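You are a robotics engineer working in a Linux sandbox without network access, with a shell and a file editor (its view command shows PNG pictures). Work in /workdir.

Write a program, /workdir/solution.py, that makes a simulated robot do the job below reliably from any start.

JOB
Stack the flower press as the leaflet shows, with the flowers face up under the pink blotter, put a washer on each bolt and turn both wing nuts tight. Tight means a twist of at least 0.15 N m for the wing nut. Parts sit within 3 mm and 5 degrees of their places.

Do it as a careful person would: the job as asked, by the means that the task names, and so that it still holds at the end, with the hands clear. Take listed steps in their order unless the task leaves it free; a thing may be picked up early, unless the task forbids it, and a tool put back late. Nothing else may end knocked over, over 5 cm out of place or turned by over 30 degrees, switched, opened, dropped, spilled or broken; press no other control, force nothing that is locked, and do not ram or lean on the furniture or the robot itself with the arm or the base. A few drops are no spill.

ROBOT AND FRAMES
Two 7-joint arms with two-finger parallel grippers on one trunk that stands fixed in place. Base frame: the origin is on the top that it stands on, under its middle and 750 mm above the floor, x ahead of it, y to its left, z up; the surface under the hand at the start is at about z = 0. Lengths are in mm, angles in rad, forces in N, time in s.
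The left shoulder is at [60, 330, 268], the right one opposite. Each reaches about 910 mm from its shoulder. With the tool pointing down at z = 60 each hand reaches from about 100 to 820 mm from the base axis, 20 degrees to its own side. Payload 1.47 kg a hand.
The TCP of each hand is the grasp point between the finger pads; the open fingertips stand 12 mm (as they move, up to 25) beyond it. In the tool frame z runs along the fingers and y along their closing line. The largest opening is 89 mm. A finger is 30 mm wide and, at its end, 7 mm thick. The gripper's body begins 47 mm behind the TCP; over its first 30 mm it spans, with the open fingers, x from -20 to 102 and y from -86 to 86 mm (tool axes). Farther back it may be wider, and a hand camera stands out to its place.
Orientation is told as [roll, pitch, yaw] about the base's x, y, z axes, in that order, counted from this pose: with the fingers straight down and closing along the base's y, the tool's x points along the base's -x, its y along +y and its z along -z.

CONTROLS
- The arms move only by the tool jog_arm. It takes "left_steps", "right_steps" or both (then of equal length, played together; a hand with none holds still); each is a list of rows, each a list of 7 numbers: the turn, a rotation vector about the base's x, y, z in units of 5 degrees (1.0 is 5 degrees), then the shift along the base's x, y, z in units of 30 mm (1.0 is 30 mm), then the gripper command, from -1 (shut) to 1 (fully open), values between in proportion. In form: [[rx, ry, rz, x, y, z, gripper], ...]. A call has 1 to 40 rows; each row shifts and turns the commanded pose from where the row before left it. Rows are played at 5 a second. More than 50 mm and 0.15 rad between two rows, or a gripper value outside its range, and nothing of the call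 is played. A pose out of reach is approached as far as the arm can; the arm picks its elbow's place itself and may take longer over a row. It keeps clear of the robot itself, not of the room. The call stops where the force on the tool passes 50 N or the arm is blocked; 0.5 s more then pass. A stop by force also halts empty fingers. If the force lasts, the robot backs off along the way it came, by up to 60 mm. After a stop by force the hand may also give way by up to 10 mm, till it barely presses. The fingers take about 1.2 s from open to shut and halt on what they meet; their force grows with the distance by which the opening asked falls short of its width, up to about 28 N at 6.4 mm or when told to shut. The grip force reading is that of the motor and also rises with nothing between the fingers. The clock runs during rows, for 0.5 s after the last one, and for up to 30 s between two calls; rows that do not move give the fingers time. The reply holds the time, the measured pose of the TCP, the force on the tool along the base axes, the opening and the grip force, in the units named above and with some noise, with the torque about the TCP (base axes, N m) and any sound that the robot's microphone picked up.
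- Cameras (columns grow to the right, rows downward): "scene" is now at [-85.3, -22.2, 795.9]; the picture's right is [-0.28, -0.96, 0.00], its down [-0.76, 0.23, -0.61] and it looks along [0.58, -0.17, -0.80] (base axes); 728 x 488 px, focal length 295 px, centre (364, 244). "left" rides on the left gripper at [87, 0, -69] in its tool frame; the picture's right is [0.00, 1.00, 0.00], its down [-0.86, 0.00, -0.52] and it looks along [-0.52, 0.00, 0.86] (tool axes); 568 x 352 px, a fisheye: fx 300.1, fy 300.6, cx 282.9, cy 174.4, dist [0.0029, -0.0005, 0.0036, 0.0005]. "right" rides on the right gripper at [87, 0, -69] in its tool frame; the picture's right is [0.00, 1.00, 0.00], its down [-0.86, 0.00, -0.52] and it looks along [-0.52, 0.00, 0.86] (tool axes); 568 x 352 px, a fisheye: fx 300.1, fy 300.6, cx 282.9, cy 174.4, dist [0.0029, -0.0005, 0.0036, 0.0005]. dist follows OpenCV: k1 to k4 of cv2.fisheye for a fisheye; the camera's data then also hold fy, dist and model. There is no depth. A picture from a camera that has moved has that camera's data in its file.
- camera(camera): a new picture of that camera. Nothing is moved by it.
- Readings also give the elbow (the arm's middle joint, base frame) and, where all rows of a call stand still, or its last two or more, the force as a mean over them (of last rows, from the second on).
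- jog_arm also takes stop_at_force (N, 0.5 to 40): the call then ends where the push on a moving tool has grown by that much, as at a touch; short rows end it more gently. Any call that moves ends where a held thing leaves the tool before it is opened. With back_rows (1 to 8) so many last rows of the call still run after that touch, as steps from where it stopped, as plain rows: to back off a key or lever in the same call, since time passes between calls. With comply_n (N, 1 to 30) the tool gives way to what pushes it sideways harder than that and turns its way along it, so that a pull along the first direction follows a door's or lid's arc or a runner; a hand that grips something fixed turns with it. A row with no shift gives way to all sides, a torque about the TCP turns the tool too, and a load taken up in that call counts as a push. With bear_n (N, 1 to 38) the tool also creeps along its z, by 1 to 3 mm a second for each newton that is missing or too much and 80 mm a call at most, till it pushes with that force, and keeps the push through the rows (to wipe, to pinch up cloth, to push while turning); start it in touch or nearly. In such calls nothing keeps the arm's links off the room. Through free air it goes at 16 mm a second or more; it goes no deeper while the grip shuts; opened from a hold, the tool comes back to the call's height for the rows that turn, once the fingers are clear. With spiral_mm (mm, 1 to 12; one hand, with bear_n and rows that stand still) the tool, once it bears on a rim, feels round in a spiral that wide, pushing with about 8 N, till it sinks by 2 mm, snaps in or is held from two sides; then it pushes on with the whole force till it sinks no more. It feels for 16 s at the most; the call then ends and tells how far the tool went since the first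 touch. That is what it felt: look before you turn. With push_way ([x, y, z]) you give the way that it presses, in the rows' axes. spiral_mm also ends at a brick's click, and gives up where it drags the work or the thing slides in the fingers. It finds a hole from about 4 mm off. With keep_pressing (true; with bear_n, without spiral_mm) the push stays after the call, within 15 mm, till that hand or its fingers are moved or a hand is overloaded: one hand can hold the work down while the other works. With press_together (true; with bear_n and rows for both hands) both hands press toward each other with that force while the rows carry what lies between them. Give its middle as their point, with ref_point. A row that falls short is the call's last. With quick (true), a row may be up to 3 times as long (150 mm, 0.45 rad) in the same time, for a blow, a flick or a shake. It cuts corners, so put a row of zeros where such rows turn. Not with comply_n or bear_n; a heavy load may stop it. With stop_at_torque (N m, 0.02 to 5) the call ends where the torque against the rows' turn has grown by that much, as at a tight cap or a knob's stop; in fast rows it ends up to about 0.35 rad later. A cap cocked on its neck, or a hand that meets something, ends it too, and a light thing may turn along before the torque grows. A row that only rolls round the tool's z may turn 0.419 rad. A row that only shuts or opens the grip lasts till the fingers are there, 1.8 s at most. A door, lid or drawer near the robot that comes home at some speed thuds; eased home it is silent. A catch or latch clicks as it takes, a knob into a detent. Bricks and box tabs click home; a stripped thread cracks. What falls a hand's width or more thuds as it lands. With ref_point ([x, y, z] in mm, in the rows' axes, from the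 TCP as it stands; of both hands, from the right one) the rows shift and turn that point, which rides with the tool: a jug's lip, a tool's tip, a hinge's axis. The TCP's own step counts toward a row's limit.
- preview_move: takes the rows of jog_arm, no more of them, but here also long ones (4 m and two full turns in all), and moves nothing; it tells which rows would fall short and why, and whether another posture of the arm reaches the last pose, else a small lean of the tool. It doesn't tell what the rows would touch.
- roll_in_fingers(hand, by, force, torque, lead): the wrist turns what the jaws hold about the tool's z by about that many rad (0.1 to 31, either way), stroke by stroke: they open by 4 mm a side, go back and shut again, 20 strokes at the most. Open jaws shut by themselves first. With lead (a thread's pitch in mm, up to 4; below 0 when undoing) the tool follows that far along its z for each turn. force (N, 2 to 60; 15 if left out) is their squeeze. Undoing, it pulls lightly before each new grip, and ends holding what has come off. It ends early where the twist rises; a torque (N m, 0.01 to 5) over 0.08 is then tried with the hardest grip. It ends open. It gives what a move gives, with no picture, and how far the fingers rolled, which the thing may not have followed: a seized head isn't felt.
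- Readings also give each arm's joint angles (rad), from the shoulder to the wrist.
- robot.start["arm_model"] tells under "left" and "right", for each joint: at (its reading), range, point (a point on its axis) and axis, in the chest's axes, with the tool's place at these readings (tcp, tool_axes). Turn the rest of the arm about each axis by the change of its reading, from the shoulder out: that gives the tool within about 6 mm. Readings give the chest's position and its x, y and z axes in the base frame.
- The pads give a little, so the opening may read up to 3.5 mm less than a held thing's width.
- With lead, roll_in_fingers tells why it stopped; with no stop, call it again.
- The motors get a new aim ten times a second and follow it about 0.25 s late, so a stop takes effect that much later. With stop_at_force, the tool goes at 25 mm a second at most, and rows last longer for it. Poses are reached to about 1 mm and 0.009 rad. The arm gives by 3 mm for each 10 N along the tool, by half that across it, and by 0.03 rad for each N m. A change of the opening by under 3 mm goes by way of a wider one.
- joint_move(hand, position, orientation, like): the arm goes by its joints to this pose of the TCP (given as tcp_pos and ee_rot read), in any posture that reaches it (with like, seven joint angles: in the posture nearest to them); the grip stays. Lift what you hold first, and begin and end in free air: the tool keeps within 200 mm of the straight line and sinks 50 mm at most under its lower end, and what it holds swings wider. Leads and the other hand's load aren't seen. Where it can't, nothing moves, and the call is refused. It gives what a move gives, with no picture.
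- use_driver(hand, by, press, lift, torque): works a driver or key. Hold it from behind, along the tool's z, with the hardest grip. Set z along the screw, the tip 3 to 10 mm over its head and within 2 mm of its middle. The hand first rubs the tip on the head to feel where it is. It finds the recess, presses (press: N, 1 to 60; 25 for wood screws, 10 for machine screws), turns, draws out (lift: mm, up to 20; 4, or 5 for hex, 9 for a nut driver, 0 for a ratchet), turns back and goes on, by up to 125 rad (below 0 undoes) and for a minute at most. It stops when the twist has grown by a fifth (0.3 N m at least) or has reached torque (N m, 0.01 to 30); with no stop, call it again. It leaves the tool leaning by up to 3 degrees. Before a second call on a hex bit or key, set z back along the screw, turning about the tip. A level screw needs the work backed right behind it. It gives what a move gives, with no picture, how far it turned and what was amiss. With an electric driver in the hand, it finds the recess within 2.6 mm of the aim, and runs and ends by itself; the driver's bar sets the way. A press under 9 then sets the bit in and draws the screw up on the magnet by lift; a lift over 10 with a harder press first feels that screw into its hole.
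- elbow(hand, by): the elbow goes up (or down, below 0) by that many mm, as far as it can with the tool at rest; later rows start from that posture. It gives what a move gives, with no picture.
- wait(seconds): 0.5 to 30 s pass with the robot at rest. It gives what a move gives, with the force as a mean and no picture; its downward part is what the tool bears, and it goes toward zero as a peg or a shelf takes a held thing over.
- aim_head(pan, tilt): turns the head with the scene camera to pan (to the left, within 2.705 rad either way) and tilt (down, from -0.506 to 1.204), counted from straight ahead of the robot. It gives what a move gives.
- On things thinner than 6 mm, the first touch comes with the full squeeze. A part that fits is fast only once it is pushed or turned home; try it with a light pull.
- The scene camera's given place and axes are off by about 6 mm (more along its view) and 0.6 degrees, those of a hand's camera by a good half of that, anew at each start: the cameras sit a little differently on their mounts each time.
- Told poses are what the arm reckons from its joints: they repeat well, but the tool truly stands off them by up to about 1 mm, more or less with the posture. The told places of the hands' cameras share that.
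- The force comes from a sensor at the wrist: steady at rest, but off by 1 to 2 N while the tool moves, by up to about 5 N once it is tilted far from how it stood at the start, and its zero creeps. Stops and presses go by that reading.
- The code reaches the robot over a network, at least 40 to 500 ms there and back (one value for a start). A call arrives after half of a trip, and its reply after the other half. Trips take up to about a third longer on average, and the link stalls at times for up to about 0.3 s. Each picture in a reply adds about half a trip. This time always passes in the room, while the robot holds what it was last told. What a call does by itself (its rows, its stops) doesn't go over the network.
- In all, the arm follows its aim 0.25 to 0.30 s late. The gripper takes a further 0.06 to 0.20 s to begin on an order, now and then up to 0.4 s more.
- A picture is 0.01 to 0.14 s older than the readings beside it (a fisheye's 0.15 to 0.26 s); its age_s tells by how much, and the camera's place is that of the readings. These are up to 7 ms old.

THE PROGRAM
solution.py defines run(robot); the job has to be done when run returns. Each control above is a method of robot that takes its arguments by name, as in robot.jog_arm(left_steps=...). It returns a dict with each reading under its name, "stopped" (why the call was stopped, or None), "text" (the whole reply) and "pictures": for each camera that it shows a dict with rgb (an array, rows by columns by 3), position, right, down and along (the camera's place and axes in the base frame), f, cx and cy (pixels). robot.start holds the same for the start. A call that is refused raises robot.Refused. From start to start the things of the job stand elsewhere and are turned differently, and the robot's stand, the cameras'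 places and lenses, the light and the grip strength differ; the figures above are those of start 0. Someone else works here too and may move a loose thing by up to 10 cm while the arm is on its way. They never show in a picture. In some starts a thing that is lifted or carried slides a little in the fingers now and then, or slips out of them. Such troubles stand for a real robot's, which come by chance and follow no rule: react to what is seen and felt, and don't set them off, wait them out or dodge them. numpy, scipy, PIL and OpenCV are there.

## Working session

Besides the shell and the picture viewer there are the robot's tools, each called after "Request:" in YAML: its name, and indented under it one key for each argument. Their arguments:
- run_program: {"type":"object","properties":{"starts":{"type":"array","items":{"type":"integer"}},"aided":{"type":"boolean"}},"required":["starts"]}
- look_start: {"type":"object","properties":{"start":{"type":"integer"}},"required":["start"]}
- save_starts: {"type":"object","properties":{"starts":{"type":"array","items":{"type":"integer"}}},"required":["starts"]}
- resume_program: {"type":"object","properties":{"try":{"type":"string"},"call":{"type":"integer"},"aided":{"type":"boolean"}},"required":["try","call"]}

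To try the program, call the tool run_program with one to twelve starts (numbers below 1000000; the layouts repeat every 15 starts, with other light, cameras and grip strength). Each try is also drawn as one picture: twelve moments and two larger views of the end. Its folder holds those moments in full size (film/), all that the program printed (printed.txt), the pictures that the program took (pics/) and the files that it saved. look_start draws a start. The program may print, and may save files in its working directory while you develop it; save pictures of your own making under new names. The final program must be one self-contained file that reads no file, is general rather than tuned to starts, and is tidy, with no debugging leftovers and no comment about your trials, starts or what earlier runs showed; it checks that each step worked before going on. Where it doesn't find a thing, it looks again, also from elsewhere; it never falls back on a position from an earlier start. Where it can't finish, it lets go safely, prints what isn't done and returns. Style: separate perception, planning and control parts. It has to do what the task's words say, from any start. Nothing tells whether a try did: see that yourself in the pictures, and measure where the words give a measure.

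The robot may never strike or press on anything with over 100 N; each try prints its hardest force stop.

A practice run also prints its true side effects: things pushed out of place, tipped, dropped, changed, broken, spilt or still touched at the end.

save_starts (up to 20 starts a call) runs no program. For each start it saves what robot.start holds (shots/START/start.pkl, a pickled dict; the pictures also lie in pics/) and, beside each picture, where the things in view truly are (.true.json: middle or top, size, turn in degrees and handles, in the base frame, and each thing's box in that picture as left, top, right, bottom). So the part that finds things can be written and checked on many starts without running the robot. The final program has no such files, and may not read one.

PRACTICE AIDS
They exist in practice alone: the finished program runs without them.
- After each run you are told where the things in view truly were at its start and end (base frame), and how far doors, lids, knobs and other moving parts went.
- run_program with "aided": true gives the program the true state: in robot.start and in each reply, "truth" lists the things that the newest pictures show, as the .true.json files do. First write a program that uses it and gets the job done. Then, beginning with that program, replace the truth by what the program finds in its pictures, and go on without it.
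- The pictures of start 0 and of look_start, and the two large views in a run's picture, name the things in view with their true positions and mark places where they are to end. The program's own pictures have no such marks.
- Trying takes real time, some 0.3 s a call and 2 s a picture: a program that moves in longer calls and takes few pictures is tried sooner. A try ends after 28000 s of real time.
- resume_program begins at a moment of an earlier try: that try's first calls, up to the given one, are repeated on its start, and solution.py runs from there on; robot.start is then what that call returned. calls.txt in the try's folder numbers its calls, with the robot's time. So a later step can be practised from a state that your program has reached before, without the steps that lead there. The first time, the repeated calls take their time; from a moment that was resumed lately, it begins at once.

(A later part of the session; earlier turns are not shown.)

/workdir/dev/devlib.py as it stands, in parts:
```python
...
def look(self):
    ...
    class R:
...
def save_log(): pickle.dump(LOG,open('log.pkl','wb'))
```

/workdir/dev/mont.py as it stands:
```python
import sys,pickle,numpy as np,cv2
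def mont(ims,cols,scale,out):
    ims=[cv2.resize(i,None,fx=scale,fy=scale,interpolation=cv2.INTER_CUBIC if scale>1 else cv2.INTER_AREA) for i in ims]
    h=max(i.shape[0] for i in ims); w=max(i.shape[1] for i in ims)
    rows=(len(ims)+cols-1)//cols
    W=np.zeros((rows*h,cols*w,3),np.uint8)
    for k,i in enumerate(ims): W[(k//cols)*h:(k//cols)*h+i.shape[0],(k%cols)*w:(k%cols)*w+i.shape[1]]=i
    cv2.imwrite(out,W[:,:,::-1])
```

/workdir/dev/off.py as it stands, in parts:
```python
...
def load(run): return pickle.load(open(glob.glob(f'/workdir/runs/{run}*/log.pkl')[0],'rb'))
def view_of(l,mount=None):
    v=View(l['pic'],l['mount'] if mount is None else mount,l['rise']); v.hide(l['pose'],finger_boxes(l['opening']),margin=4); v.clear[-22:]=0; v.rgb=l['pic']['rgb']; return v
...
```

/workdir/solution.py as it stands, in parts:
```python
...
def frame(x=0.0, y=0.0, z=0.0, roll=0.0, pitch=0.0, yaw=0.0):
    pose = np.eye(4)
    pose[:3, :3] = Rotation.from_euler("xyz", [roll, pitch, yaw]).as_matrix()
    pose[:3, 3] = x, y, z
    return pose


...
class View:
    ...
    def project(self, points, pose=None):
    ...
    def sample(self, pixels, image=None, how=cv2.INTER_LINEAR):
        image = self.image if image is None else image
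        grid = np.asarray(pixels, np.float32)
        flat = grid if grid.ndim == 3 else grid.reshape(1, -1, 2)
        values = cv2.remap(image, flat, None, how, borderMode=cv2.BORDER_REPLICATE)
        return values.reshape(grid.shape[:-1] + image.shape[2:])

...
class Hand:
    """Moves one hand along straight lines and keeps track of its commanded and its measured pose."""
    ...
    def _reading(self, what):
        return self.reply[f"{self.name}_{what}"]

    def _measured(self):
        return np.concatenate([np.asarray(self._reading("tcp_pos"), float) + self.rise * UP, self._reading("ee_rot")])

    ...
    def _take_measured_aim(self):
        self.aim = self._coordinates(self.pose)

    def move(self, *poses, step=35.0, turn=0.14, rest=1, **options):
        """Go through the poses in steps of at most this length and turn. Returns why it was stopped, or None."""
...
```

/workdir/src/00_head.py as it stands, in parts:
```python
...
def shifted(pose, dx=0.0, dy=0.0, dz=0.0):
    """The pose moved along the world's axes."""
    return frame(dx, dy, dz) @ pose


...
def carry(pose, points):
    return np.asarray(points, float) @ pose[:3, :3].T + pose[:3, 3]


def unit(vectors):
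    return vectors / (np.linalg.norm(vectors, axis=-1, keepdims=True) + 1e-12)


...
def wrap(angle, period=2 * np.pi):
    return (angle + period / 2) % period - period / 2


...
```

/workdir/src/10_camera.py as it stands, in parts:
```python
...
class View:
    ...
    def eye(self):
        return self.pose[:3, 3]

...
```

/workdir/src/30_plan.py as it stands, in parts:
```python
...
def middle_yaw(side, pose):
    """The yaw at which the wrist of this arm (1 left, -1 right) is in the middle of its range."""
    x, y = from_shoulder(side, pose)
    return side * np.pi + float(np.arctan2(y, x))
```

```bash
cd /workdir && cut -c1-150 runs/012_start18/j.txt; echo; cut -c1-100 runs/012_start22/j.txt
```

```text
start left [5, 5, 24, 106, -2, 70, -150] [130, 302, 556] [([179.0, 41.0], 90.0)] (498.80 92.20 264.90 | 0.0 0.0 0.00)
park left [-93, 32, 106, 124, -31, 75, -75] [102, 478, 523] [([204.0, 52.0], 83.0)] (467.30 319.00 210.60 | 5.6 1.0 77.92)
start right [73, -44, -41, 127, -27, 89, -139] [42, -507, 507] [([204.0, 52.0], 83.0)] (382.70 -260.00 324.80 | 0.0 0.0 0.00)
park right [83, -72, -60, 128, -58, 101, -51] [75, -605, 381] [([204.0, 52.0], 83.0)] (429.80 -400.30 239.70 | 0.0 0.0 -89.90)
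0 right [72, -59, -56, 150, -67, 62, 55] [30, -567, 445] [([204.0, 52.0], 83.0)] (449.90 -289.20 220.40 | 0.0 25.0 179.91)
1 right [104, -29, -61, 136, -56, 53, 76] [133, -437, 536] [([204.0, 52.0], 83.0)] (450.40 -89.80 221.30 | 0.0 25.0 179.91)
2 right [168, -46, -120, 96, -43, 65, 61] [294, -332, 452] [([204.0, 52.0], 83.0)] (539.90 0.40 110.20 | -0.1 -0.1 179.79)
3 right [175, -39, -121, 109, -40, 56, 162] [268, -301, 479] [([204.0, 52.0], 83.0)] (429.30 60.10 89.60 | 0.1 0.1 90.58)
4 right [148, -50, -90, 129, -57, 66, 47] [279, -405, 455] [([204.0, 52.0], 83.0)] (349.30 0.90 110.60 | 0.0 0.2 -137.51)
5 right [87, -71, -78, 154, -72, 78, -29] [96, -607, 372] [([204.0, 52.0], 83.0)] (363.70 -279.00 80.60 | 0.2 -0.2 -90.18)
6 right [140, -63, -91, 124, -68, 75, -9] [295, -458, 399] [([204.0, 52.0], 83.0)] (429.70 -59.20 90.70 | 0.0 0.0 -90.18)
7 right [84, -73, -60, 128, -58, 102, -50] [77, -606, 378] [([204.0, 52.0], 83.0)] (429.60 -399.90 240.20 | 0.0 0.1 -90.18)
0 left [-126, 20, 140, 149, -31, 24, 26] [51, 399, 557] [([204.0, 52.0], 83.0)] (487.50 209.00 191.00 | 0.0 25.2 166.56)
1 left [-107, -3, 146, 129, -21, 27, 42] [105, 284, 559] [([204.0, 52.0], 83.0)] (487.80 8.20 190.80 | -0.1 25.3 166.56)
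2 left [-124, -47, 153, 78, 29, 58, 10] [219, 139, 432] [([204.0, 52.0], 83.0)] (577.30 -81.50 81.10 | 5.6 0.9 167.88)
3 left [-93, -49, 133, 92, 38, 53, 106] [112, 87, 432] [([204.0, 52.0], 83.0)] (466.30 -141.00 59.80 | 5.6 0.9 -102.67)
4 left [-104, -24, 151, 114, 24, 46, -22] [123, 179, 517] [([200.0, 54.0], 82.0)] (387.00 -81.40 81.10 | 5.7 1.0 125.31)
5 left [-115, -5, 136, 145, 8, 37, -88] [119, 289, 557] [([200.0, 54.0], 82.0)] (401.00 198.30 51.40 | 5.6 0.9 78.09)
6 left [-115, -32, 151, 106, 23, 52, -78] [165, 165, 493] [([200.0, 54.0], 82.0)] (466.90 -21.70 60.90 | 5.6 0.9 78.09)
7 left [-124, 11, 128, 126, -9, 67, -93] [82, 371, 562] [([200.0, 54.0], 82.0)] (466.40 318.60 210.70 | 5.6 0.9 78.09)

start left [61, -20, -21, 118, -7, 81, -138] [51, 386, 560] [([175.0, -40.0], 90.0)] (375.40 109.80 
park left [-87, 36, 101, 122, -38, 75, -68] [120, 491, 511] [([175.0, -40.0], 90.0)] (489.00 328.10 
start right [81, -33, -48, 123, -24, 81, -138] [77, -463, 534] [([175.0, -40.0], 90.0)] (415.60 -203
park right [83, -72, -60, 128, -57, 101, -51] [74, -605, 381] [] (430.00 -400.30 239.90 | 0.1 0.2 -8
0 right [72, -58, -56, 150, -67, 62, 54] [30, -566, 446] [([175.0, -40.0], 90.0)] (450.40 -289.00 22
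1 right [73, -58, -56, 150, -66, 61, 55] [35, -564, 450] [([175.0, -40.0], 90.0)] (449.90 -279.10 22
2 right [165, -50, -114, 96, -50, 68, 64] [304, -346, 438] [([175.0, -40.0], 90.0)] (540.70 -3.70 11
3 right [175, -38, -121, 109, -40, 56, 162] [266, -303, 481] [([175.0, -40.0], 90.0)] (430.60 56.00 
4 right [147, -50, -90, 129, -57, 66, 47] [276, -408, 457] [([175.0, -40.0], 90.0)] (350.30 -3.50 11
5 right [86, -71, -78, 154, -71, 78, -29] [92, -606, 374] [([175.0, -40.0], 90.0)] (364.90 -283.10 8
6 right [140, -62, -91, 125, -67, 74, -8] [292, -459, 403] [([175.0, -40.0], 90.0)] (430.80 -62.70 9
7 right [83, -73, -60, 128, -58, 101, -50] [74, -606, 379] [] (430.20 -403.60 240.40 | 0.3 -0.2 -90.
0 left [-112, 17, 125, 143, -33, 28, 29] [78, 401, 557] [([175.0, -40.0], 90.0)] (508.30 218.80 183.
1 left [-100, -8, 136, 126, -10, 29, 35] [109, 261, 553] [([175.0, -40.0], 90.0)] (507.70 19.10 183.
2 left [-128, -53, 152, 68, 30, 65, 12] [241, 137, 405] [([175.0, -40.0], 90.0)] (598.20 -71.60 73.6
3 left [-97, -51, 133, 90, 42, 54, 104] [129, 87, 425] [([175.0, -40.0], 90.0)] (487.80 -130.40 52.6
4 left [-106, -28, 151, 110, 23, 50, -19] [133, 166, 506] [([175.0, -40.0], 90.0)] (407.80 -71.40 73
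5 left [-122, -9, 142, 143, 8, 35, -85] [132, 275, 551] [([175.0, -40.0], 90.0)] (421.70 208.70 43.1
6 left [-116, -34, 151, 104, 21, 52, -74] [173, 159, 484] [([175.0, -40.0], 90.0)] (487.70 -11.80 52
7 left [-127, 5, 129, 124, -7, 63, -93] [96, 350, 563] [] (487.50 328.90 202.80 | 4.3 -1.9 81.02)
```

```bash
cd /workdir && python - <<'E'
exec(open('/workdir/dev/off.py').read())
ims=[]
for s in (16,19,22):
    L=load(f'011_start{s}')
    ims+=[L[i]['pic']['rgb'] for i in (0,3,2)]
mont(ims,3,.9,'/workdir/pics/m0.png')
E
```

```text
(no output)
```

View /workdir/pics/m0.png

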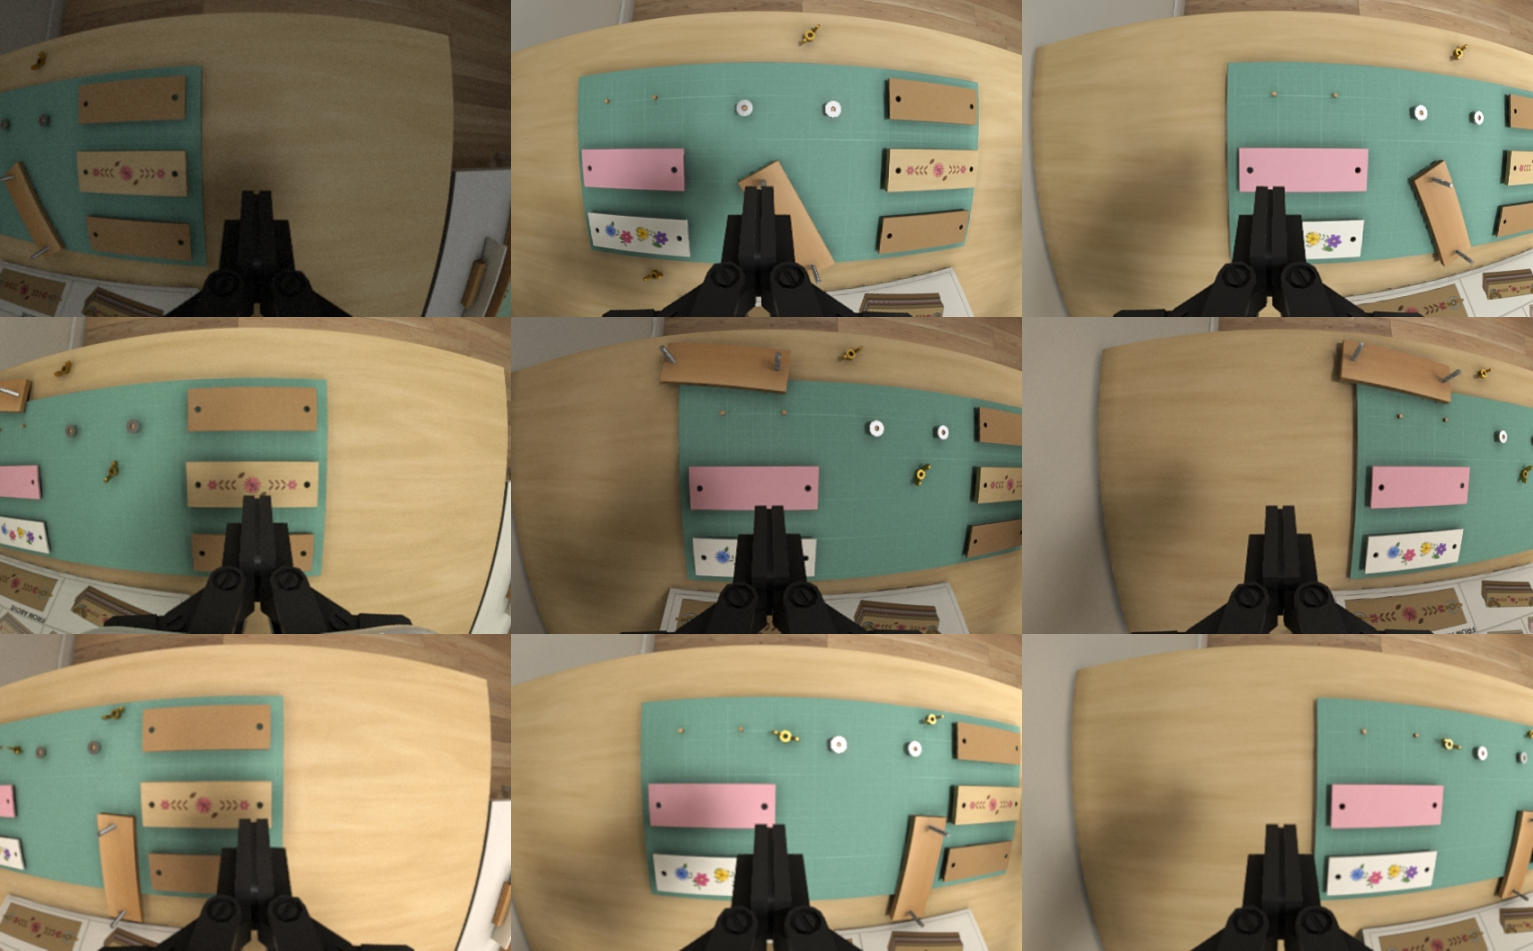

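```bash
cd /workdir && python - <<'E'
exec(open('/workdir/dev/off.py').read())
for s in range(15,23):
    v=view_of(load(f'011_start{s}')[2])
    ys=np.arange(450,900,2.); pts=np.stack([ys*0+520,ys,ys*0],1); c=v.sample(v.project(pts)); yl=np.log(c[:,0]+5)-np.log(c[:,2]+5)
    print(s,ys[np.argmin(np.convolve(yl,[1,1,0,-1,-1],'same')[3:-3])+3],end='; ')
E
cat > dev/e8.py <<'E'
Hand._play=_play
def eye_at(x,y,z,pitch,yaw):
    return frame(x,y,z,pitch=np.radians(pitch),yaw=yaw)@frame(87,0,-69)
def run(robot):
    left,right=Hand(robot,'left'),Hand(robot,'right')
    out=open('j.txt','w')
    def J(h,tag):
        print(tag,np.round(np.degrees(h._reading('joint angles'))).astype(int).tolist(),np.round(h._reading('elbow')).astype(int).tolist(),np.round(h._measured()[:3]).astype(int).tolist(),round(np.degrees(h._measured()[5])),(h.reply['stopped'] or '')[:150],file=out,flush=True)
    h=left
    J(h,'start')
    q=h._reading('joint angles')
    if q[0]<.6 or q[1]>-.15:
        h.reply=robot.joint_move(hand=h.name,position=[480,200,280],orientation=[0,0,0],like=np.radians([70,-25,-40,120,-15,75,-150]).tolist()); h._take_measured_aim(); J(h,'jm')
    right.move(frame(500,-380,240,yaw=-np.pi)); J(right,'r')
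    s=1; R=np.radians
    for i,p in enumerate((frame(520,330,240,yaw=R(180)),eye_at(500,290*s,320,25,np.pi),frame(364,300,100,yaw=R(270)),frame(364,300,100,yaw=R(180)),frame(364,300,100,yaw=R(90)),frame(270,345,100,yaw=R(90)),frame(270,345,100,yaw=R(180)),frame(270,345,100,yaw=R(270)),frame(430,160,100,yaw=R(90)),frame(430,160,70,pitch=R(60),yaw=R(90)),frame(520,330,240,yaw=R(180)))):
        h.move(p,rest=2); J(h,i)
E
cat src/*.py dev/devlib.py dev/e8.py > solution.py
```

```text
15 694.0; 16 694.0; 17 588.0; 18 588.0; 19 538.0; 20 588.0; 21 588.0; 22 592.0; 
```

Request:
run_program:
  starts: [18,15]

```text
start 18: the program ran to its end; ended at 47 s after 13 calls; force stops 0; side effects: none; picture: runs/013_start18/film.png
truly, at the start (base frame, mm): flower press base middle [374.0, -75.0, 35.0], turned -28.0 degrees; corrugated spacer middle [536.0, -235.0, 18.0], turned 90.0 degrees; flower blotter middle [364.0, 155.0, 18.0], turned 90.0 degrees; plain blotter middle [450.0, 155.0, 18.0], turned 90.0 degrees; corrugated spacer middle [364.0, -235.0, 18.0], turned 90.0 degrees; flower press top middle [450.0, -235.0, 21.0], turned 90.0 degrees; thick washer middle [520.0, -90.0, 17.0], turned 90.0 degrees; thick washer middle [520.0, 10.0, 17.0], turned 90.0 degrees; wing nut middle [357.0, 32.0, 17.0], turned -84.0 degrees; wing nut middle [605.0, 15.0, 9.0], turned 111.0 degrees; pressing board middle [450.0, -40.0, 9.0], turned 90.0 degrees; press leaflet middle [179.0, 41.0, 133.0], turned 90.0 degrees
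truly, at the end (base frame, mm): flower press base middle [374.0, -75.0, 35.0], turned -28.0 degrees; corrugated spacer middle [536.0, -235.0, 18.0], turned 90.0 degrees; flower blotter middle [364.0, 155.0, 18.0], turned 90.0 degrees; plain blotter middle [450.0, 155.0, 18.0], turned 90.0 degrees; corrugated spacer middle [364.0, -235.0, 18.0], turned 90.0 degrees; flower press top middle [450.0, -235.0, 21.0], turned 90.0 degrees; thick washer middle [520.0, -90.0, 17.0], turned 90.0 degrees; thick washer middle [520.0, 10.0, 17.0], turned 90.0 degrees; wing nut middle [357.0, 32.0, 17.0], turned -84.0 degrees; wing nut middle [605.0, 15.0, 9.0], turned 111.0 degrees; pressing board middle [450.0, -40.0, 9.0], turned 90.0 degrees

start 15: the program ran to its end; ended at 46 s after 12 calls; force stops 0; side effects: none; picture: runs/013_start15/film.png
truly, at the start (base frame, mm): flower press base middle [344.0, 52.0, 35.0], turned -76.0 degrees; corrugated spacer middle [534.0, -170.0, 18.0], turned 89.0 degrees; flower blotter middle [367.0, 222.0, 18.0], turned 89.0 degrees; plain blotter middle [453.0, 221.0, 18.0], turned 89.0 degrees; corrugated spacer middle [362.0, -168.0, 18.0], turned 89.0 degrees; flower press top middle [448.0, -169.0, 21.0], turned 89.0 degrees; thick washer middle [520.0, -25.0, 17.0], turned 89.0 degrees; thick washer middle [521.0, 75.0, 17.0], turned 89.0 degrees; wing nut middle [554.0, 236.0, 17.0], turned -30.0 degrees; wing nut middle [630.0, 97.0, 9.0], turned 175.0 degrees; press leaflet middle [175.0, 60.0, 133.0], turned 90.0 degrees; pressing board middle [450.0, 26.0, 9.0], turned 89.0 degrees
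truly, at the end (base frame, mm): flower press base middle [344.0, 52.0, 35.0], turned -76.0 degrees; corrugated spacer middle [534.0, -170.0, 18.0], turned 89.0 degrees; flower blotter middle [367.0, 222.0, 18.0], turned 89.0 degrees; plain blotter middle [453.0, 221.0, 18.0], turned 89.0 degrees; corrugated spacer middle [362.0, -168.0, 18.0], turned 89.0 degrees; flower press top middle [448.0, -169.0, 21.0], turned 89.0 degrees; thick washer middle [520.0, -25.0, 17.0], turned 89.0 degrees; thick washer middle [521.0, 75.0, 17.0], turned 89.0 degrees; wing nut middle [554.0, 236.0, 17.0], turned -30.0 degrees; wing nut middle [630.0, 97.0, 9.0], turned 175.0 degrees; pressing board middle [450.0, 26.0, 9.0], turned 89.0 degrees; white divider middle [245.0, -680.0, 29.0], turned 180.0 degrees
```

```bash
cd /workdir && cut -c1-250 runs/013_start18/j.txt; echo; cut -c1-250 runs/013_start15/j.txt
```

```text
start [5, 5, 24, 106, -2, 70, -150] [130, 302, 556] [499, 92, 265] 0 
jm [69, -11, -48, 116, -9, 72, -155] [89, 365, 562] [480, 200, 280] 0 
r [38, -7, -42, 121, -6, 65, -2] [83, -357, 564] [500, -380, 240] -180 
0 [41, -3, -41, 117, -2, 65, 1] [102, 339, 563] [519, 332, 240] 180 
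1 [34, -34, -28, 154, -33, 36, 31] [-31, 423, 536] [449, 291, 222] -180 
2 [22, -21, -18, 160, -9, 40, 102] [14, 366, 560] [363, 301, 100] -90 
3 [38, -23, -35, 159, -20, 42, 20] [19, 401, 554] [363, 301, 100] 180 
4 [53, -30, -51, 159, -33, 45, -60] [23, 447, 539] [363, 300, 100] 90 
5 [31, -58, -44, 174, -42, 62, -64] [-118, 477, 456] [269, 345, 100] 90 
6 [16, -50, -26, 176, -24, 54, 13] [-121, 404, 493] [269, 346, 100] 180 
7 [0, -47, -5, 177, -5, 51, 89] [-120, 334, 505] [270, 346, 101] -90 
8 [45, 0, -21, 140, 0, 40, -65] [108, 308, 561] [430, 161, 100] 90 
9 [30, 19, -33, 141, 81, 72, -156] [191, 287, 532] [430, 162, 70] 89 
10 [2, -2, -3, 118, 0, 65, 0] [101, 331, 563] [520, 331, 239] -180 

start [76, -45, -48, 124, -32, 90, -143] [54, 518, 499] [412, 297, 319] 0 
r [57, -12, -60, 121, -11, 65, 2] [79, -383, 560] [499, -381, 239] -180 
0 [48, -3, -47, 117, -3, 65, 2] [101, 342, 563] [520, 329, 241] 180 
1 [37, -35, -30, 154, -36, 36, 33] [-28, 431, 534] [450, 289, 222] 180 
2 [26, -21, -22, 160, -12, 41, 105] [17, 373, 559] [364, 299, 100] -90 
3 [41, -24, -37, 159, -22, 42, 22] [20, 406, 553] [364, 299, 100] 180 
4 [57, -32, -55, 158, -36, 47, -57] [27, 460, 533] [364, 299, 100] 90 
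5 [33, -59, -46, 174, -44, 63, -61] [-115, 490, 448] [270, 343, 100] 90 
6 [18, -51, -28, 176, -27, 55, 16] [-121, 414, 489] [270, 344, 100] 180 
7 [2, -47, -7, 177, -7, 51, 92] [-119, 343, 506] [270, 344, 100] -90 
8 [51, 0, -27, 140, 0, 39, -65] [108, 308, 561] [431, 160, 100] 90 
9 [34, 19, -36, 140, 82, 73, -156] [192, 279, 530] [431, 160, 70] 89 
10 [5, -2, -5, 117, -1, 65, 1] [102, 331, 563] [520, 329, 240] -180 
```

```bash
cd /workdir && cat > dev/arm.py <<'E'
exec(open('/workdir/dev/off.py').read())
ST=pickle.load(open('/workdir/shots/0/start.pkl','rb'))
class Arm:
    def __init__(s,name,q=None):
        m=ST['arm_model'][name]; s.side=1 if name=='left' else -1
        s.at=np.array(m['at']); s.p=np.array(m['point'])+[0,0,268]; s.a=unit(np.array(m['axis'])); s.T0=frame(*(np.array(m['tcp'])+[0,0,268])); s.rng=np.array(m['range']); s.q=s.at.copy() if q is None else np.radians(q)
    def fk(s,q):
        T=np.eye(4); ps=[];ax=[]
        for i in range(7):
            ps.append(carry(T,s.p[i])); ax.append(T[:3,:3]@s.a[i])
            R=np.eye(4); R[:3,:3]=cv2.Rodrigues(s.a[i]*(q[i]-s.at[i]))[0]; R[:3,3]=s.p[i]-R[:3,:3]@s.p[i]; T=T@R
        return T@s.T0,np.array(ps),np.array(ax)
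    def step(s,G):
        for _ in range(4):
            T,ps,ax=s.fk(s.q); J=np.vstack([np.cross(ax,T[:3,3]-ps).T/1000,ax.T])
            e=np.r_[(G[:3,3]-T[:3,3])/1000,Rotation.from_matrix(G[:3,:3]@T[:3,:3].T).as_rotvec()]
            s.q=s.q+J.T@np.linalg.solve(J@J.T+1e-5*np.eye(6),e)
    def co(s,p):
        r=Rotation.from_matrix(p[:3,:3]).as_euler('xyz'); m=middle_yaw(s.side,p); return np.r_[p[:3,3],r[:2],m+wrap(r[2]-m)]
    def move(s,G,a=None):
        a=s.co(s.fk(s.q)[0]) if a is None else a; b=s.co(G); out=[]
        for t in np.linspace(0,1,30)[1:]: s.step(frame(*(a+(b-a)*t))); out.append(np.r_[np.degrees(s.q),s.fk(s.q)[1][3]])
        return np.array(out)
def eye_at(x,y,z,pitch,yaw): return frame(x,y,z,pitch=np.radians(pitch),yaw=yaw)@frame(87,0,-69)
R=np.radians
if __name__=='__main__':
    A=Arm('left',[76,-45,-48,124,-32,90,-143]); a=np.array([412,297,319,0,0,0.])
    for i,p in enumerate((frame(520,330,240,yaw=R(180)),eye_at(500,290,320,25,np.pi),frame(364,300,100,yaw=R(270)),frame(364,300,100,yaw=R(180)),frame(364,300,100,yaw=R(90)),frame(270,345,100,yaw=R(90)),frame(270,345,100,yaw=R(180)),frame(270,345,100,yaw=R(270)),frame(430,160,100,yaw=R(90)),frame(430,160,70,pitch=R(60),yaw=R(90)),frame(520,330,240,yaw=R(180)))):
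        print(i,np.round(A.move(p,a if i==0 else None)[-1]).astype(int).tolist())
E
python dev/arm.py
```

```text
0 [51, -3, -50, 117, -3, 65, 2, 101, 343, 563]
1 [37, -35, -31, 154, -35, 36, 33, -28, 430, 534]
2 [25, -21, -21, 160, -11, 40, 104, 16, 372, 559]
3 [41, -24, -38, 159, -22, 42, 22, 20, 407, 553]
4 [57, -31, -55, 158, -35, 47, -58, 27, 458, 535]
5 [32, -59, -46, 174, -43, 63, -62, -116, 486, 451]
6 [17, -50, -28, 176, -26, 54, 15, -120, 412, 490]
7 [2, -47, -8, 177, -7, 51, 91, -119, 343, 505]
8 [53, 0, -28, 140, 0, 40, -65, 108, 308, 561]
9 [33, 19, -36, 141, 81, 73, -155, 191, 281, 531]
10 [5, -2, -5, 117, 0, 65, 0, 101, 331, 563]
```

```bash
cd /workdir && cat > dev/arm2.py <<'E'
exec(open('/workdir/dev/arm.py').read().split("if __name__")[0])
def posture(park,j1):
    A=Arm('left',[j1,-30,-j1,140,-20,60,10])
    for _ in range(3):
        A.move(park)
        for k in range(40):
            T,ps,ax=A.fk(A.q); J=np.vstack([np.cross(ax,T[:3,3]-ps).T/1000,ax.T]); n=np.linalg.svd(J)[2][-1]
            A.q+=n*np.clip((R(j1)-A.q[0])/n[0],-.05,.05); A.step(park)
    return A.q.copy()
park=frame(360,340,300,yaw=np.pi)
for j1 in (30,45,60):
    q=posture(park,j1); A=Arm('left'); print('nominal',np.round(np.degrees(q)).tolist(),np.round(A.fk(q)[1][3]))
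    for name,ps in dict(blot=[frame(x,y,40,yaw=R(90)) for x in(364,450) for y in (100,)],blot2=[frame(x,300,40,yaw=R(90)) for x in(364,450)],
        stack=[frame(435,y,90,yaw=R(a)) for y in(-92,164) for a in(90,270)],stack2=[frame(435,y,90,yaw=R(a)) for y in(-30,164) for a in(60,240)],
        far=[frame(620,y,40,yaw=R(a)) for y in (0,360) for a in(90,180,270)],near=[frame(290,y,40,yaw=R(a)) for y in(0,240,345) for a in (90,180,270)],
        hold=[frame(435,y,36,pitch=R(60),yaw=R(90)) for y in(-20,174)],survey=[eye_at(500,y,320,25,np.pi) for y in(290,90)]).items():
        r=[]
        for p in ps:
            A.q=q.copy(); o=np.vstack([A.move(shifted(p,dz=70)),A.move(p)])
            r.append('%d/%d/%d'%(o[:,0].min(),o[:,8].max(),o[-1,6]))
        print('  ',name,' '.join(r))
E
python dev/arm2.py
```

```text
nominal [30.0, -39.0, -23.0, 136.0, -15.0, 81.0, 14.0] [-58. 422. 525.]
   blot 31/434/-57 31/425/-69
   blot2 30/460/-64 30/431/-100
   stack 31/423/-46 30/418/140 31/428/-67 24/418/113
   stack2 31/426/-83 30/419/104 31/434/-98 29/419/83
   far 31/421/-67 30/418/23 30/416/114 27/422/-111 23/419/-19 20/417/73
   near 31/438/-38 30/422/56 28/420/150 30/487/-44 29/429/30 16/420/107 30/504/-56 21/429/16 3/420/92
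   hold 31/505/-73 30/614/-86
   survey 27/423/26 30/422/53
nominal [45.0, -45.0, -33.0, 135.0, -23.0, 85.0, 22.0] [-43. 474. 508.]
   blot 46/483/-64 46/475/-80
   blot2 45/529/-42 46/488/-50
   stack 46/473/-54 45/468/134 46/479/-75 41/469/113
   stack2 46/476/-91 45/469/99 46/486/-72 44/470/82
   far 47/471/-74 46/469/16 45/466/107 46/485/-62 35/470/-27 32/467/65
   near 46/485/-43 45/473/52 43/470/146 45/541/-31 44/479/40 28/471/116 45/560/-46 33/484/27 14/471/101
   hold 45/516/-54 45/625/-72
   survey 42/474/36 45/472/58
nominal [60.0, -53.0, -41.0, 134.0, -31.0, 91.0, 32.0] [-15. 528. 477.]
   blot 61/538/-15 61/531/-21
   blot2 60/595/-32 61/571/-36
   stack 62/528/-15 60/522/126 61/535/-26 58/524/112
   stack2 62/530/-44 60/523/91 61/544/-52 60/525/81
   far 62/526/-34 59/524/9 58/521/100 61/537/-54 60/526/28 59/523/110
   near 61/536/-12 60/527/46 58/524/142 60/593/-19 58/535/52 41/526/125 58/602/-42 45/543/39 26/526/111
   hold 60/562/-35 60/627/-63
   survey 59/529/47 60/527/64
```

```bash
cd /workdir && cat > dev/arm3.py <<'E'
exec(open('/workdir/dev/arm2.py').read().split("park=frame")[0])
for park in (frame(360,340,300,yaw=np.pi),frame(400,340,300,yaw=np.pi)):
  for j1 in (25,35):
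    q=posture(park,j1); A=Arm('left'); print('nominal',np.round(np.degrees(q)).tolist(),np.round(A.fk(q)[1][3]))
    for x in (375,435,475):
      for y in (-20,60,174):
        A.q=q.copy(); p=frame(x,y,36,pitch=R(60),yaw=R(90))
        o=np.vstack([A.move(frame(x,y,140,yaw=R(90))),A.move(shifted(p,dz=100)),A.move(p)]); e=o[-1]
        o=np.vstack([o,A.move(shifted(p,dz=100)),A.move(frame(x,y,140,yaw=R(90))),A.move(park)])
        if x==435 or j1==25 and park[0,3]<380: print('  ',x,y,'minJ1 %d maxY %d'%(o[:,0].min(),o[:,8].max()),np.round(e).astype(int).tolist(),'back',np.round(o[-1,:3]).astype(int).tolist())
E
python dev/arm3.py
```

```text
nominal [25.0, -38.0, -20.0, 136.0, -12.0, 80.0, 11.0] [-61. 406. 529.]
   375 -20 minJ1 25 maxY 414 [47, 22, -17, 141, 111, 57, -158, 177, 225, 521] back [26, -38, -20]
   375 60 minJ1 26 maxY 418 [64, 25, -47, 147, 104, 73, -159, 163, 204, 517] back [26, -38, -21]
   375 174 minJ1 24 maxY 577 [96, -56, -112, 156, 15, 21, -122, 136, 577, 415] back [24, -38, -19]
   435 -20 minJ1 25 maxY 410 [32, 27, -5, 131, 103, 55, -154, 215, 240, 505] back [26, -38, -20]
   435 60 minJ1 26 maxY 413 [38, 26, -24, 136, 97, 66, -156, 208, 241, 511] back [26, -38, -21]
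   435 174 minJ1 26 maxY 417 [44, 34, -50, 137, 88, 85, -161, 225, 225, 492] back [26, -38, -21]
   475 -20 minJ1 23 maxY 409 [23, 31, 1, 123, 97, 52, -150, 240, 252, 492] back [26, -38, -20]
   475 60 minJ1 26 maxY 411 [28, 29, -15, 129, 93, 64, -153, 231, 256, 500] back [26, -38, -21]
   475 174 minJ1 26 maxY 414 [29, 32, -34, 130, 84, 79, -157, 243, 263, 493] back [27, -38, -21]
nominal [35.0, -41.0, -27.0, 136.0, -17.0, 82.0, 17.0] [-54. 439. 520.]
   435 -20 minJ1 36 maxY 443 [43, 28, -17, 131, 105, 59, -153, 204, 218, 503] back [36, -41, -27]
   435 60 minJ1 36 maxY 446 [50, 29, -36, 136, 100, 72, -155, 199, 214, 504] back [36, -41, -28]
   435 174 minJ1 34 maxY 555 [107, -54, -114, 144, 24, 26, -125, 180, 555, 422] back [35, -41, -27]
nominal [25.0, -29.0, -21.0, 131.0, -11.0, 77.0, 9.0] [-24. 390. 547.]
   435 -20 minJ1 25 maxY 391 [29, 27, -3, 131, 103, 54, -154, 218, 244, 505] back [25, -30, -21]
   435 60 minJ1 25 maxY 393 [36, 25, -22, 136, 96, 65, -156, 209, 246, 512] back [26, -30, -22]
   435 174 minJ1 25 maxY 396 [40, 32, -46, 137, 87, 83, -161, 225, 238, 498] back [26, -30, -22]
nominal [35.0, -32.0, -29.0, 130.0, -15.0, 79.0, 13.0] [-20. 417. 541.]
   435 -20 minJ1 35 maxY 418 [40, 28, -14, 131, 105, 58, -153, 207, 224, 504] back [36, -32, -29]
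   435 60 minJ1 36 maxY 420 [46, 28, -32, 136, 99, 70, -155, 202, 223, 507] back [36, -32, -30]
   435 174 minJ1 34 maxY 516 [114, -45, -118, 142, 42, 32, -138, 193, 516, 458] back [35, -32, -28]
```

```bash
cd /workdir && cat > dev/e7.py <<'E'
Hand._play=_play
def eye_at(x,y,z,pitch,yaw):
    return frame(x,y,z,pitch=np.radians(pitch),yaw=yaw)@frame(87,0,-69)
def run(robot):
  import sys
  sys.stdout=open('out.txt','w')
  try:
    left,right=Hand(robot,'left'),Hand(robot,'right')
    def J(h,tag):
        print(tag,np.round(np.degrees(h._reading('joint angles'))).astype(int).tolist(),np.round(h._reading('elbow')).astype(int).tolist(),np.round(h._measured()[:3]).astype(int).tolist(),round(np.degrees(h._measured()[5])),(h.reply['stopped'] or '')[:150],flush=True)
    for h in (left,right):
        J(h,'start')
        try: h.reply=robot.joint_move(hand=h.name,position=[400,340*h.side,300],orientation=[0,0,np.pi*h.side],like=np.radians([27,-30,-22,131,-12,77,10]).tolist())
        except robot.Refused as e: print('REFUSED',e)
        h._take_measured_aim(); J(h,'jm')
    for h in (right,left):
        h.asked_opening=0
        for y in (270,70):
            st=h.move(eye_at(490,y*h.side,330,22,np.pi),rest=2); h.look(); J(h,y)
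        if h is left:
            h.move(eye_at(540,0,250,-15,np.pi),rest=2); h.look()
        else: h.move(frame(400,340*h.side,300,yaw=np.pi))
  finally: save_log(); sys.stdout.flush(); sys.stdout=sys.__stdout__
E
cat src/*.py dev/devlib.py dev/e7.py > solution.py
```

```text
(no output)
```

Request:
run_program:
  starts: [8,9,10,11,12,13,14]
  aided: true

```text
start 8: the program ran to its end; ended at 22 s after 13 calls; force stops 0; side effects: none; picture: runs/014_start8/film.png
truly, at the start (base frame, mm): flower press base middle [425.0, 122.0, 35.0], turned -168.0 degrees; corrugated spacer middle [544.0, -126.0, 18.0], turned 90.0 degrees; flower blotter middle [373.0, 265.0, 18.0], turned 90.0 degrees; plain blotter middle [459.0, 264.0, 18.0], turned 90.0 degrees; corrugated spacer middle [372.0, -125.0, 18.0], turned 90.0 degrees; flower press top middle [458.0, -126.0, 21.0], turned 90.0 degrees; thick washer middle [528.0, 19.0, 17.0], turned 90.0 degrees; thick washer middle [528.0, 119.0, 17.0], turned 90.0 degrees; wing nut middle [265.0, 345.0, 9.0], turned -117.0 degrees; wing nut middle [516.0, 208.0, 17.0], turned 127.0 degrees; pressing board middle [458.0, 69.0, 9.0], turned 90.0 degrees; press leaflet middle [189.0, 6.0, 133.0], turned 93.0 degrees
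truly, at the end (base frame, mm): flower press base middle [425.0, 122.0, 35.0], turned -168.0 degrees; corrugated spacer middle [544.0, -126.0, 18.0], turned 90.0 degrees; flower blotter middle [373.0, 265.0, 18.0], turned 90.0 degrees; plain blotter middle [459.0, 264.0, 18.0], turned 90.0 degrees; corrugated spacer middle [372.0, -125.0, 18.0], turned 90.0 degrees; flower press top middle [458.0, -126.0, 21.0], turned 90.0 degrees; thick washer middle [528.0, 19.0, 17.0], turned 90.0 degrees; thick washer middle [528.0, 119.0, 17.0], turned 90.0 degrees; wing nut middle [265.0, 345.0, 9.0], turned -117.0 degrees; wing nut middle [516.0, 208.0, 17.0], turned 127.0 degrees; pressing board middle [458.0, 69.0, 9.0], turned 90.0 degrees; press leaflet middle [189.0, 6.0, 133.0], turned 93.0 degrees

start 9: the program ran to its end; ended at 20 s after 13 calls; force stops 0; side effects: none; picture: runs/014_start9/film.png
truly, at the start (base frame, mm): flower press base middle [404.0, 18.0, 35.0], turned 175.0 degrees; corrugated spacer middle [536.0, -135.0, 18.0], turned 90.0 degrees; flower blotter middle [364.0, 255.0, 18.0], turned 90.0 degrees; plain blotter middle [450.0, 255.0, 18.0], turned 90.0 degrees; corrugated spacer middle [364.0, -135.0, 18.0], turned 90.0 degrees; flower press top middle [450.0, -135.0, 21.0], turned 90.0 degrees; thick washer middle [520.0, 10.0, 17.0], turned 90.0 degrees; thick washer middle [520.0, 110.0, 17.0], turned 90.0 degrees; wing nut middle [618.0, 157.0, 9.0], turned 157.0 degrees; wing nut middle [613.0, 363.0, 9.0], turned -128.0 degrees; press leaflet middle [189.0, -34.0, 133.0], turned 89.0 degrees; pressing board middle [450.0, 60.0, 9.0], turned 90.0 degrees
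truly, at the end (base frame, mm): flower press base middle [404.0, 18.0, 35.0], turned 175.0 degrees; corrugated spacer middle [536.0, -135.0, 18.0], turned 90.0 degrees; flower blotter middle [364.0, 255.0, 18.0], turned 90.0 degrees; plain blotter middle [450.0, 255.0, 18.0], turned 90.0 degrees; corrugated spacer middle [364.0, -135.0, 18.0], turned 90.0 degrees; flower press top middle [450.0, -135.0, 21.0], turned 90.0 degrees; thick washer middle [520.0, 10.0, 17.0], turned 90.0 degrees; thick washer middle [520.0, 110.0, 17.0], turned 90.0 degrees; wing nut middle [618.0, 157.0, 9.0], turned 157.0 degrees; pressing board middle [450.0, 60.0, 9.0], turned 90.0 degrees; press leaflet middle [189.0, -34.0, 133.0], turned 89.0 degrees

start 10: the program ran to its end; ended at 20 s after 13 calls; force stops 0; side effects: none; picture: runs/014_start10/film.png
truly, at the start (base frame, mm): flower press base middle [427.0, 49.0, 35.0], turned 11.0 degrees; corrugated spacer middle [562.0, -107.0, 18.0], turned 92.0 degrees; flower blotter middle [374.0, 276.0, 18.0], turned 92.0 degrees; plain blotter middle [460.0, 279.0, 18.0], turned 92.0 degrees; corrugated spacer middle [390.0, -114.0, 18.0], turned 92.0 degrees; flower press top middle [476.0, -110.0, 21.0], turned 92.0 degrees; thick washer middle [540.0, 37.0, 17.0], turned 92.0 degrees; thick washer middle [536.0, 137.0, 17.0], turned 92.0 degrees; wing nut middle [380.0, 142.0, 17.0], turned -29.0 degrees; wing nut middle [306.0, 44.0, 9.0], turned 73.0 degrees; pressing board middle [468.0, 84.0, 9.0], turned 92.0 degrees; press leaflet middle [173.0, 23.0, 133.0], turned 92.0 degrees
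truly, at the end (base frame, mm): flower press base middle [427.0, 49.0, 35.0], turned 11.0 degrees; corrugated spacer middle [562.0, -107.0, 18.0], turned 92.0 degrees; flower blotter middle [374.0, 276.0, 18.0], turned 92.0 degrees; plain blotter middle [460.0, 279.0, 18.0], turned 92.0 degrees; corrugated spacer middle [390.0, -114.0, 18.0], turned 92.0 degrees; flower press top middle [476.0, -110.0, 21.0], turned 92.0 degrees; thick washer middle [540.0, 37.0, 17.0], turned 92.0 degrees; thick washer middle [536.0, 137.0, 17.0], turned 92.0 degrees; wing nut middle [380.0, 142.0, 17.0], turned -29.0 degrees; wing nut middle [306.0, 44.0, 9.0], turned 73.0 degrees; pressing board middle [468.0, 84.0, 9.0], turned 92.0 degrees; press leaflet middle [173.0, 23.0, 133.0], turned 92.0 degrees

start 11: the program ran to its end; ended at 21 s after 13 calls; force stops 0; side effects: none; picture: runs/014_start11/film.png
truly, at the start (base frame, mm): flower press base middle [485.0, -90.0, 35.0], turned -80.0 degrees; corrugated spacer middle [570.0, -251.0, 18.0], turned 95.0 degrees; flower blotter middle [366.0, 124.0, 18.0], turned 95.0 degrees; plain blotter middle [452.0, 131.0, 18.0], turned 95.0 degrees; corrugated spacer middle [398.0, -265.0, 18.0], turned 95.0 degrees; flower press top middle [484.0, -258.0, 21.0], turned 95.0 degrees; thick washer middle [542.0, -107.0, 17.0], turned 95.0 degrees; thick washer middle [533.0, -8.0, 17.0], turned 95.0 degrees; wing nut middle [583.0, 31.0, 17.0], turned 175.0 degrees; wing nut middle [513.0, 221.0, 17.0], turned 163.0 degrees; pressing board middle [468.0, -63.0, 9.0], turned 95.0 degrees; press leaflet middle [182.0, -42.0, 133.0], turned 95.0 degrees
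truly, at the end (base frame, mm): flower press base middle [485.0, -90.0, 35.0], turned -80.0 degrees; corrugated spacer middle [570.0, -251.0, 18.0], turned 95.0 degrees; flower blotter middle [366.0, 124.0, 18.0], turned 95.0 degrees; plain blotter middle [452.0, 131.0, 18.0], turned 95.0 degrees; corrugated spacer middle [398.0, -265.0, 18.0], turned 95.0 degrees; flower press top middle [484.0, -258.0, 21.0], turned 95.0 degrees; thick washer middle [542.0, -107.0, 17.0], turned 95.0 degrees; thick washer middle [533.0, -8.0, 17.0], turned 95.0 degrees; wing nut middle [583.0, 31.0, 17.0], turned 175.0 degrees; wing nut middle [513.0, 221.0, 17.0], turned 163.0 degrees; pressing board middle [468.0, -63.0, 9.0], turned 95.0 degrees; press leaflet middle [182.0, -42.0, 133.0], turned 95.0 degrees

start 12: the program ran to its end; ended at 20 s after 13 calls; force stops 0; side effects: none; picture: runs/014_start12/film.png
truly, at the start (base frame, mm): flower press base middle [414.0, 131.0, 35.0], turned 52.0 degrees; corrugated spacer middle [566.0, -87.0, 18.0], turned 94.0 degrees; flower blotter middle [370.0, 291.0, 18.0], turned 94.0 degrees; plain blotter middle [456.0, 297.0, 18.0], turned 94.0 degrees; corrugated spacer middle [394.0, -98.0, 18.0], turned 94.0 degrees; flower press top middle [480.0, -93.0, 21.0], turned 94.0 degrees; thick washer middle [541.0, 56.0, 17.0], turned 94.0 degrees; thick washer middle [535.0, 156.0, 17.0], turned 94.0 degrees; wing nut middle [496.0, 15.0, 17.0], turned 82.0 degrees; wing nut middle [565.0, 268.0, 17.0], turned 57.0 degrees; press leaflet middle [179.0, -1.0, 133.0], turned 93.0 degrees; pressing board middle [468.0, 102.0, 9.0], turned 94.0 degrees
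truly, at the end (base frame, mm): flower press base middle [414.0, 131.0, 35.0], turned 52.0 degrees; corrugated spacer middle [566.0, -87.0, 18.0], turned 94.0 degrees; flower blotter middle [370.0, 291.0, 18.0], turned 94.0 degrees; plain blotter middle [456.0, 297.0, 18.0], turned 94.0 degrees; corrugated spacer middle [394.0, -98.0, 18.0], turned 94.0 degrees; flower press top middle [480.0, -93.0, 21.0], turned 94.0 degrees; thick washer middle [541.0, 56.0, 17.0], turned 94.0 degrees; thick washer middle [535.0, 156.0, 17.0], turned 94.0 degrees; wing nut middle [496.0, 15.0, 17.0], turned 82.0 degrees; wing nut middle [565.0, 268.0, 17.0], turned 57.0 degrees; pressing board middle [468.0, 102.0, 9.0], turned 94.0 degrees; press leaflet middle [179.0, -1.0, 133.0], turned 93.0 degrees

start 13: the program ran to its end; ended at 24 s after 13 calls; force stops 0; side effects: none; picture: runs/014_start13/film.png
truly, at the start (base frame, mm): flower press base middle [415.0, 10.0, 35.0], turned 90.0 degrees; corrugated spacer middle [536.0, -185.0, 18.0], turned 90.0 degrees; flower blotter middle [364.0, 205.0, 18.0], turned 90.0 degrees; plain blotter middle [450.0, 205.0, 18.0], turned 90.0 degrees; corrugated spacer middle [364.0, -185.0, 18.0], turned 90.0 degrees; flower press top middle [450.0, -185.0, 21.0], turned 90.0 degrees; thick washer middle [520.0, -40.0, 17.0], turned 90.0 degrees; thick washer middle [520.0, 60.0, 17.0], turned 90.0 degrees; wing nut middle [317.0, 17.0, 12.0], turned -155.0 degrees; wing nut middle [474.0, 60.0, 17.0], turned -133.0 degrees; pressing board middle [450.0, 10.0, 9.0], turned 90.0 degrees; press leaflet middle [178.0, -7.0, 133.0], turned 89.0 degrees
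truly, at the end (base frame, mm): flower press base middle [415.0, 10.0, 35.0], turned 90.0 degrees; corrugated spacer middle [536.0, -185.0, 18.0], turned 90.0 degrees; flower blotter middle [364.0, 205.0, 18.0], turned 90.0 degrees; plain blotter middle [450.0, 205.0, 18.0], turned 90.0 degrees; corrugated spacer middle [364.0, -185.0, 18.0], turned 90.0 degrees; flower press top middle [450.0, -185.0, 21.0], turned 90.0 degrees; thick washer middle [520.0, -40.0, 17.0], turned 90.0 degrees; thick washer middle [520.0, 60.0, 17.0], turned 90.0 degrees; wing nut middle [317.0, 17.0, 12.0], turned -155.0 degrees; wing nut middle [474.0, 60.0, 17.0], turned -133.0 degrees; pressing board middle [450.0, 10.0, 9.0], turned 90.0 degrees; press leaflet middle [178.0, -7.0, 133.0], turned 89.0 degrees

start 14: the program ran to its end; ended at 20 s after 13 calls; force stops 0; side effects: none; picture: runs/014_start14/film.png
truly, at the start (base frame, mm): flower press base middle [385.0, -104.0, 35.0], turned 100.0 degrees; corrugated spacer middle [537.0, -287.0, 18.0], turned 90.0 degrees; flower blotter middle [363.0, 102.0, 18.0], turned 90.0 degrees; plain blotter middle [449.0, 103.0, 18.0], turned 90.0 degrees; corrugated spacer middle [365.0, -288.0, 18.0], turned 90.0 degrees; flower press top middle [451.0, -287.0, 21.0], turned 90.0 degrees; thick washer middle [521.0, -142.0, 17.0], turned 90.0 degrees; thick washer middle [520.0, -42.0, 17.0], turned 90.0 degrees; wing nut middle [611.0, 34.0, 9.0], turned 18.0 degrees; wing nut middle [488.0, 237.0, 9.0], turned 105.0 degrees; press leaflet middle [204.0, -47.0, 133.0], turned 92.0 degrees; pressing board middle [450.0, -92.0, 9.0], turned 90.0 degrees
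truly, at the end (base frame, mm): flower press base middle [385.0, -104.0, 35.0], turned 100.0 degrees; corrugated spacer middle [537.0, -287.0, 18.0], turned 90.0 degrees; flower blotter middle [363.0, 102.0, 18.0], turned 90.0 degrees; plain blotter middle [449.0, 103.0, 18.0], turned 90.0 degrees; corrugated spacer middle [365.0, -288.0, 18.0], turned 90.0 degrees; flower press top middle [451.0, -287.0, 21.0], turned 90.0 degrees; thick washer middle [521.0, -142.0, 17.0], turned 90.0 degrees; thick washer middle [520.0, -42.0, 17.0], turned 90.0 degrees; wing nut middle [611.0, 34.0, 9.0], turned 18.0 degrees; wing nut middle [488.0, 237.0, 9.0], turned 105.0 degrees; pressing board middle [450.0, -92.0, 9.0], turned 90.0 degrees; press leaflet middle [204.0, -47.0, 133.0], turned 92.0 degrees
```

```bash
cd /workdir && for s in 8 10 12; do grep -v pic runs/014_start$s/out.txt | cut -c1-200; done; grep -l REFUSED runs/014*/out.txt; python - <<'E'
exec(open('/workdir/dev/off.py').read())
ims=[]
for r in glob.glob('/workdir/runs/01[14]_start*'):
    L=pickle.load(open(r+'/log.pkl','rb')); v=view_of(L[4])
    t=[t for t in L[4]['truth'] if 'leaflet' in t['name']][0]
    F=frame(t['centre'][0],t['centre'][1],0,yaw=np.radians(t['yaw']-90))@frame(96,0,0,pitch=np.radians(-27))
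    yy,zz=np.meshgrid(np.arange(210,-210,-1.),np.arange(297,0,-1.)); pts=carry(F,np.stack([yy*0,-yy,zz],-1))
    im=v.sample(v.project(pts)); ims.append(np.clip(im*200/np.percentile(im,85),0,255).astype(np.uint8))
mont(ims,5,.75,'/workdir/pics/m0.png')
E
```

```text
start [68, -50, -40, 122, -30, 98, -146] [16, 526, 488] [371, 327, 358] 0 
jm [24, -29, -20, 131, -10, 77, 8] [-24, 387, 548] [400, 340, 299] 180 
start [17, 16, 23, 85, -6, 80, -140] [176, -273, 536] [508, -4, 303] 0 
jm [25, -29, -21, 130, -10, 78, 9] [-24, -390, 547] [400, -340, 300] 180 
270 [23, -34, -12, 153, -18, 39, 23] [-46, -387, 540] [436, -270, 233] -180 
70 [28, -14, 11, 137, -18, 41, 51] [37, -331, 565] [435, -70, 233] -180 
270 [24, -34, -13, 153, -18, 39, 23] [-46, 389, 540] [435, 270, 234] -180 
70 [29, -14, 10, 137, -17, 41, 51] [37, 332, 565] [435, 70, 234] -180 
start [70, -41, -42, 132, -27, 82, -141] [37, 496, 514] [387, 253, 288] 0 
jm [24, -29, -20, 131, -10, 77, 8] [-25, 387, 548] [400, 340, 300] 180 
start [-61, -34, 48, 126, 25, 79, 157] [29, -195, 531] [434, -329, 289] 0 
jm [25, -29, -21, 130, -10, 78, 8] [-23, -390, 548] [400, -341, 300] 180 
270 [23, -34, -12, 153, -18, 39, 24] [-47, -387, 540] [435, -270, 233] 180 
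70 [28, -14, 11, 136, -18, 41, 51] [37, -331, 565] [435, -69, 233] 180 
270 [24, -34, -13, 153, -18, 39, 23] [-46, 389, 540] [435, 270, 233] 180 
70 [29, -14, 10, 137, -17, 41, 51] [38, 331, 565] [435, 70, 233] -180 
start [74, -52, -53, 129, -39, 89, -145] [41, 545, 473] [411, 341, 283] 0 
jm [25, -30, -21, 131, -11, 77, 9] [-25, 391, 547] [399, 340, 300] -180 
start [38, -12, 1, 115, 0, 77, -141] [53, -334, 566] [386, -66, 317] 0 
jm [25, -30, -21, 131, -10, 77, 9] [-25, -390, 547] [400, -341, 300] 180 
270 [23, -34, -12, 153, -18, 39, 23] [-45, -387, 541] [435, -269, 233] -180 
70 [28, -14, 11, 136, -17, 41, 51] [38, -331, 565] [434, -69, 233] -180 
270 [24, -34, -13, 153, -17, 40, 23] [-44, 389, 540] [436, 270, 234] 180 
70 [29, -14, 10, 137, -17, 41, 50] [38, 332, 565] [435, 70, 234] 180 
```

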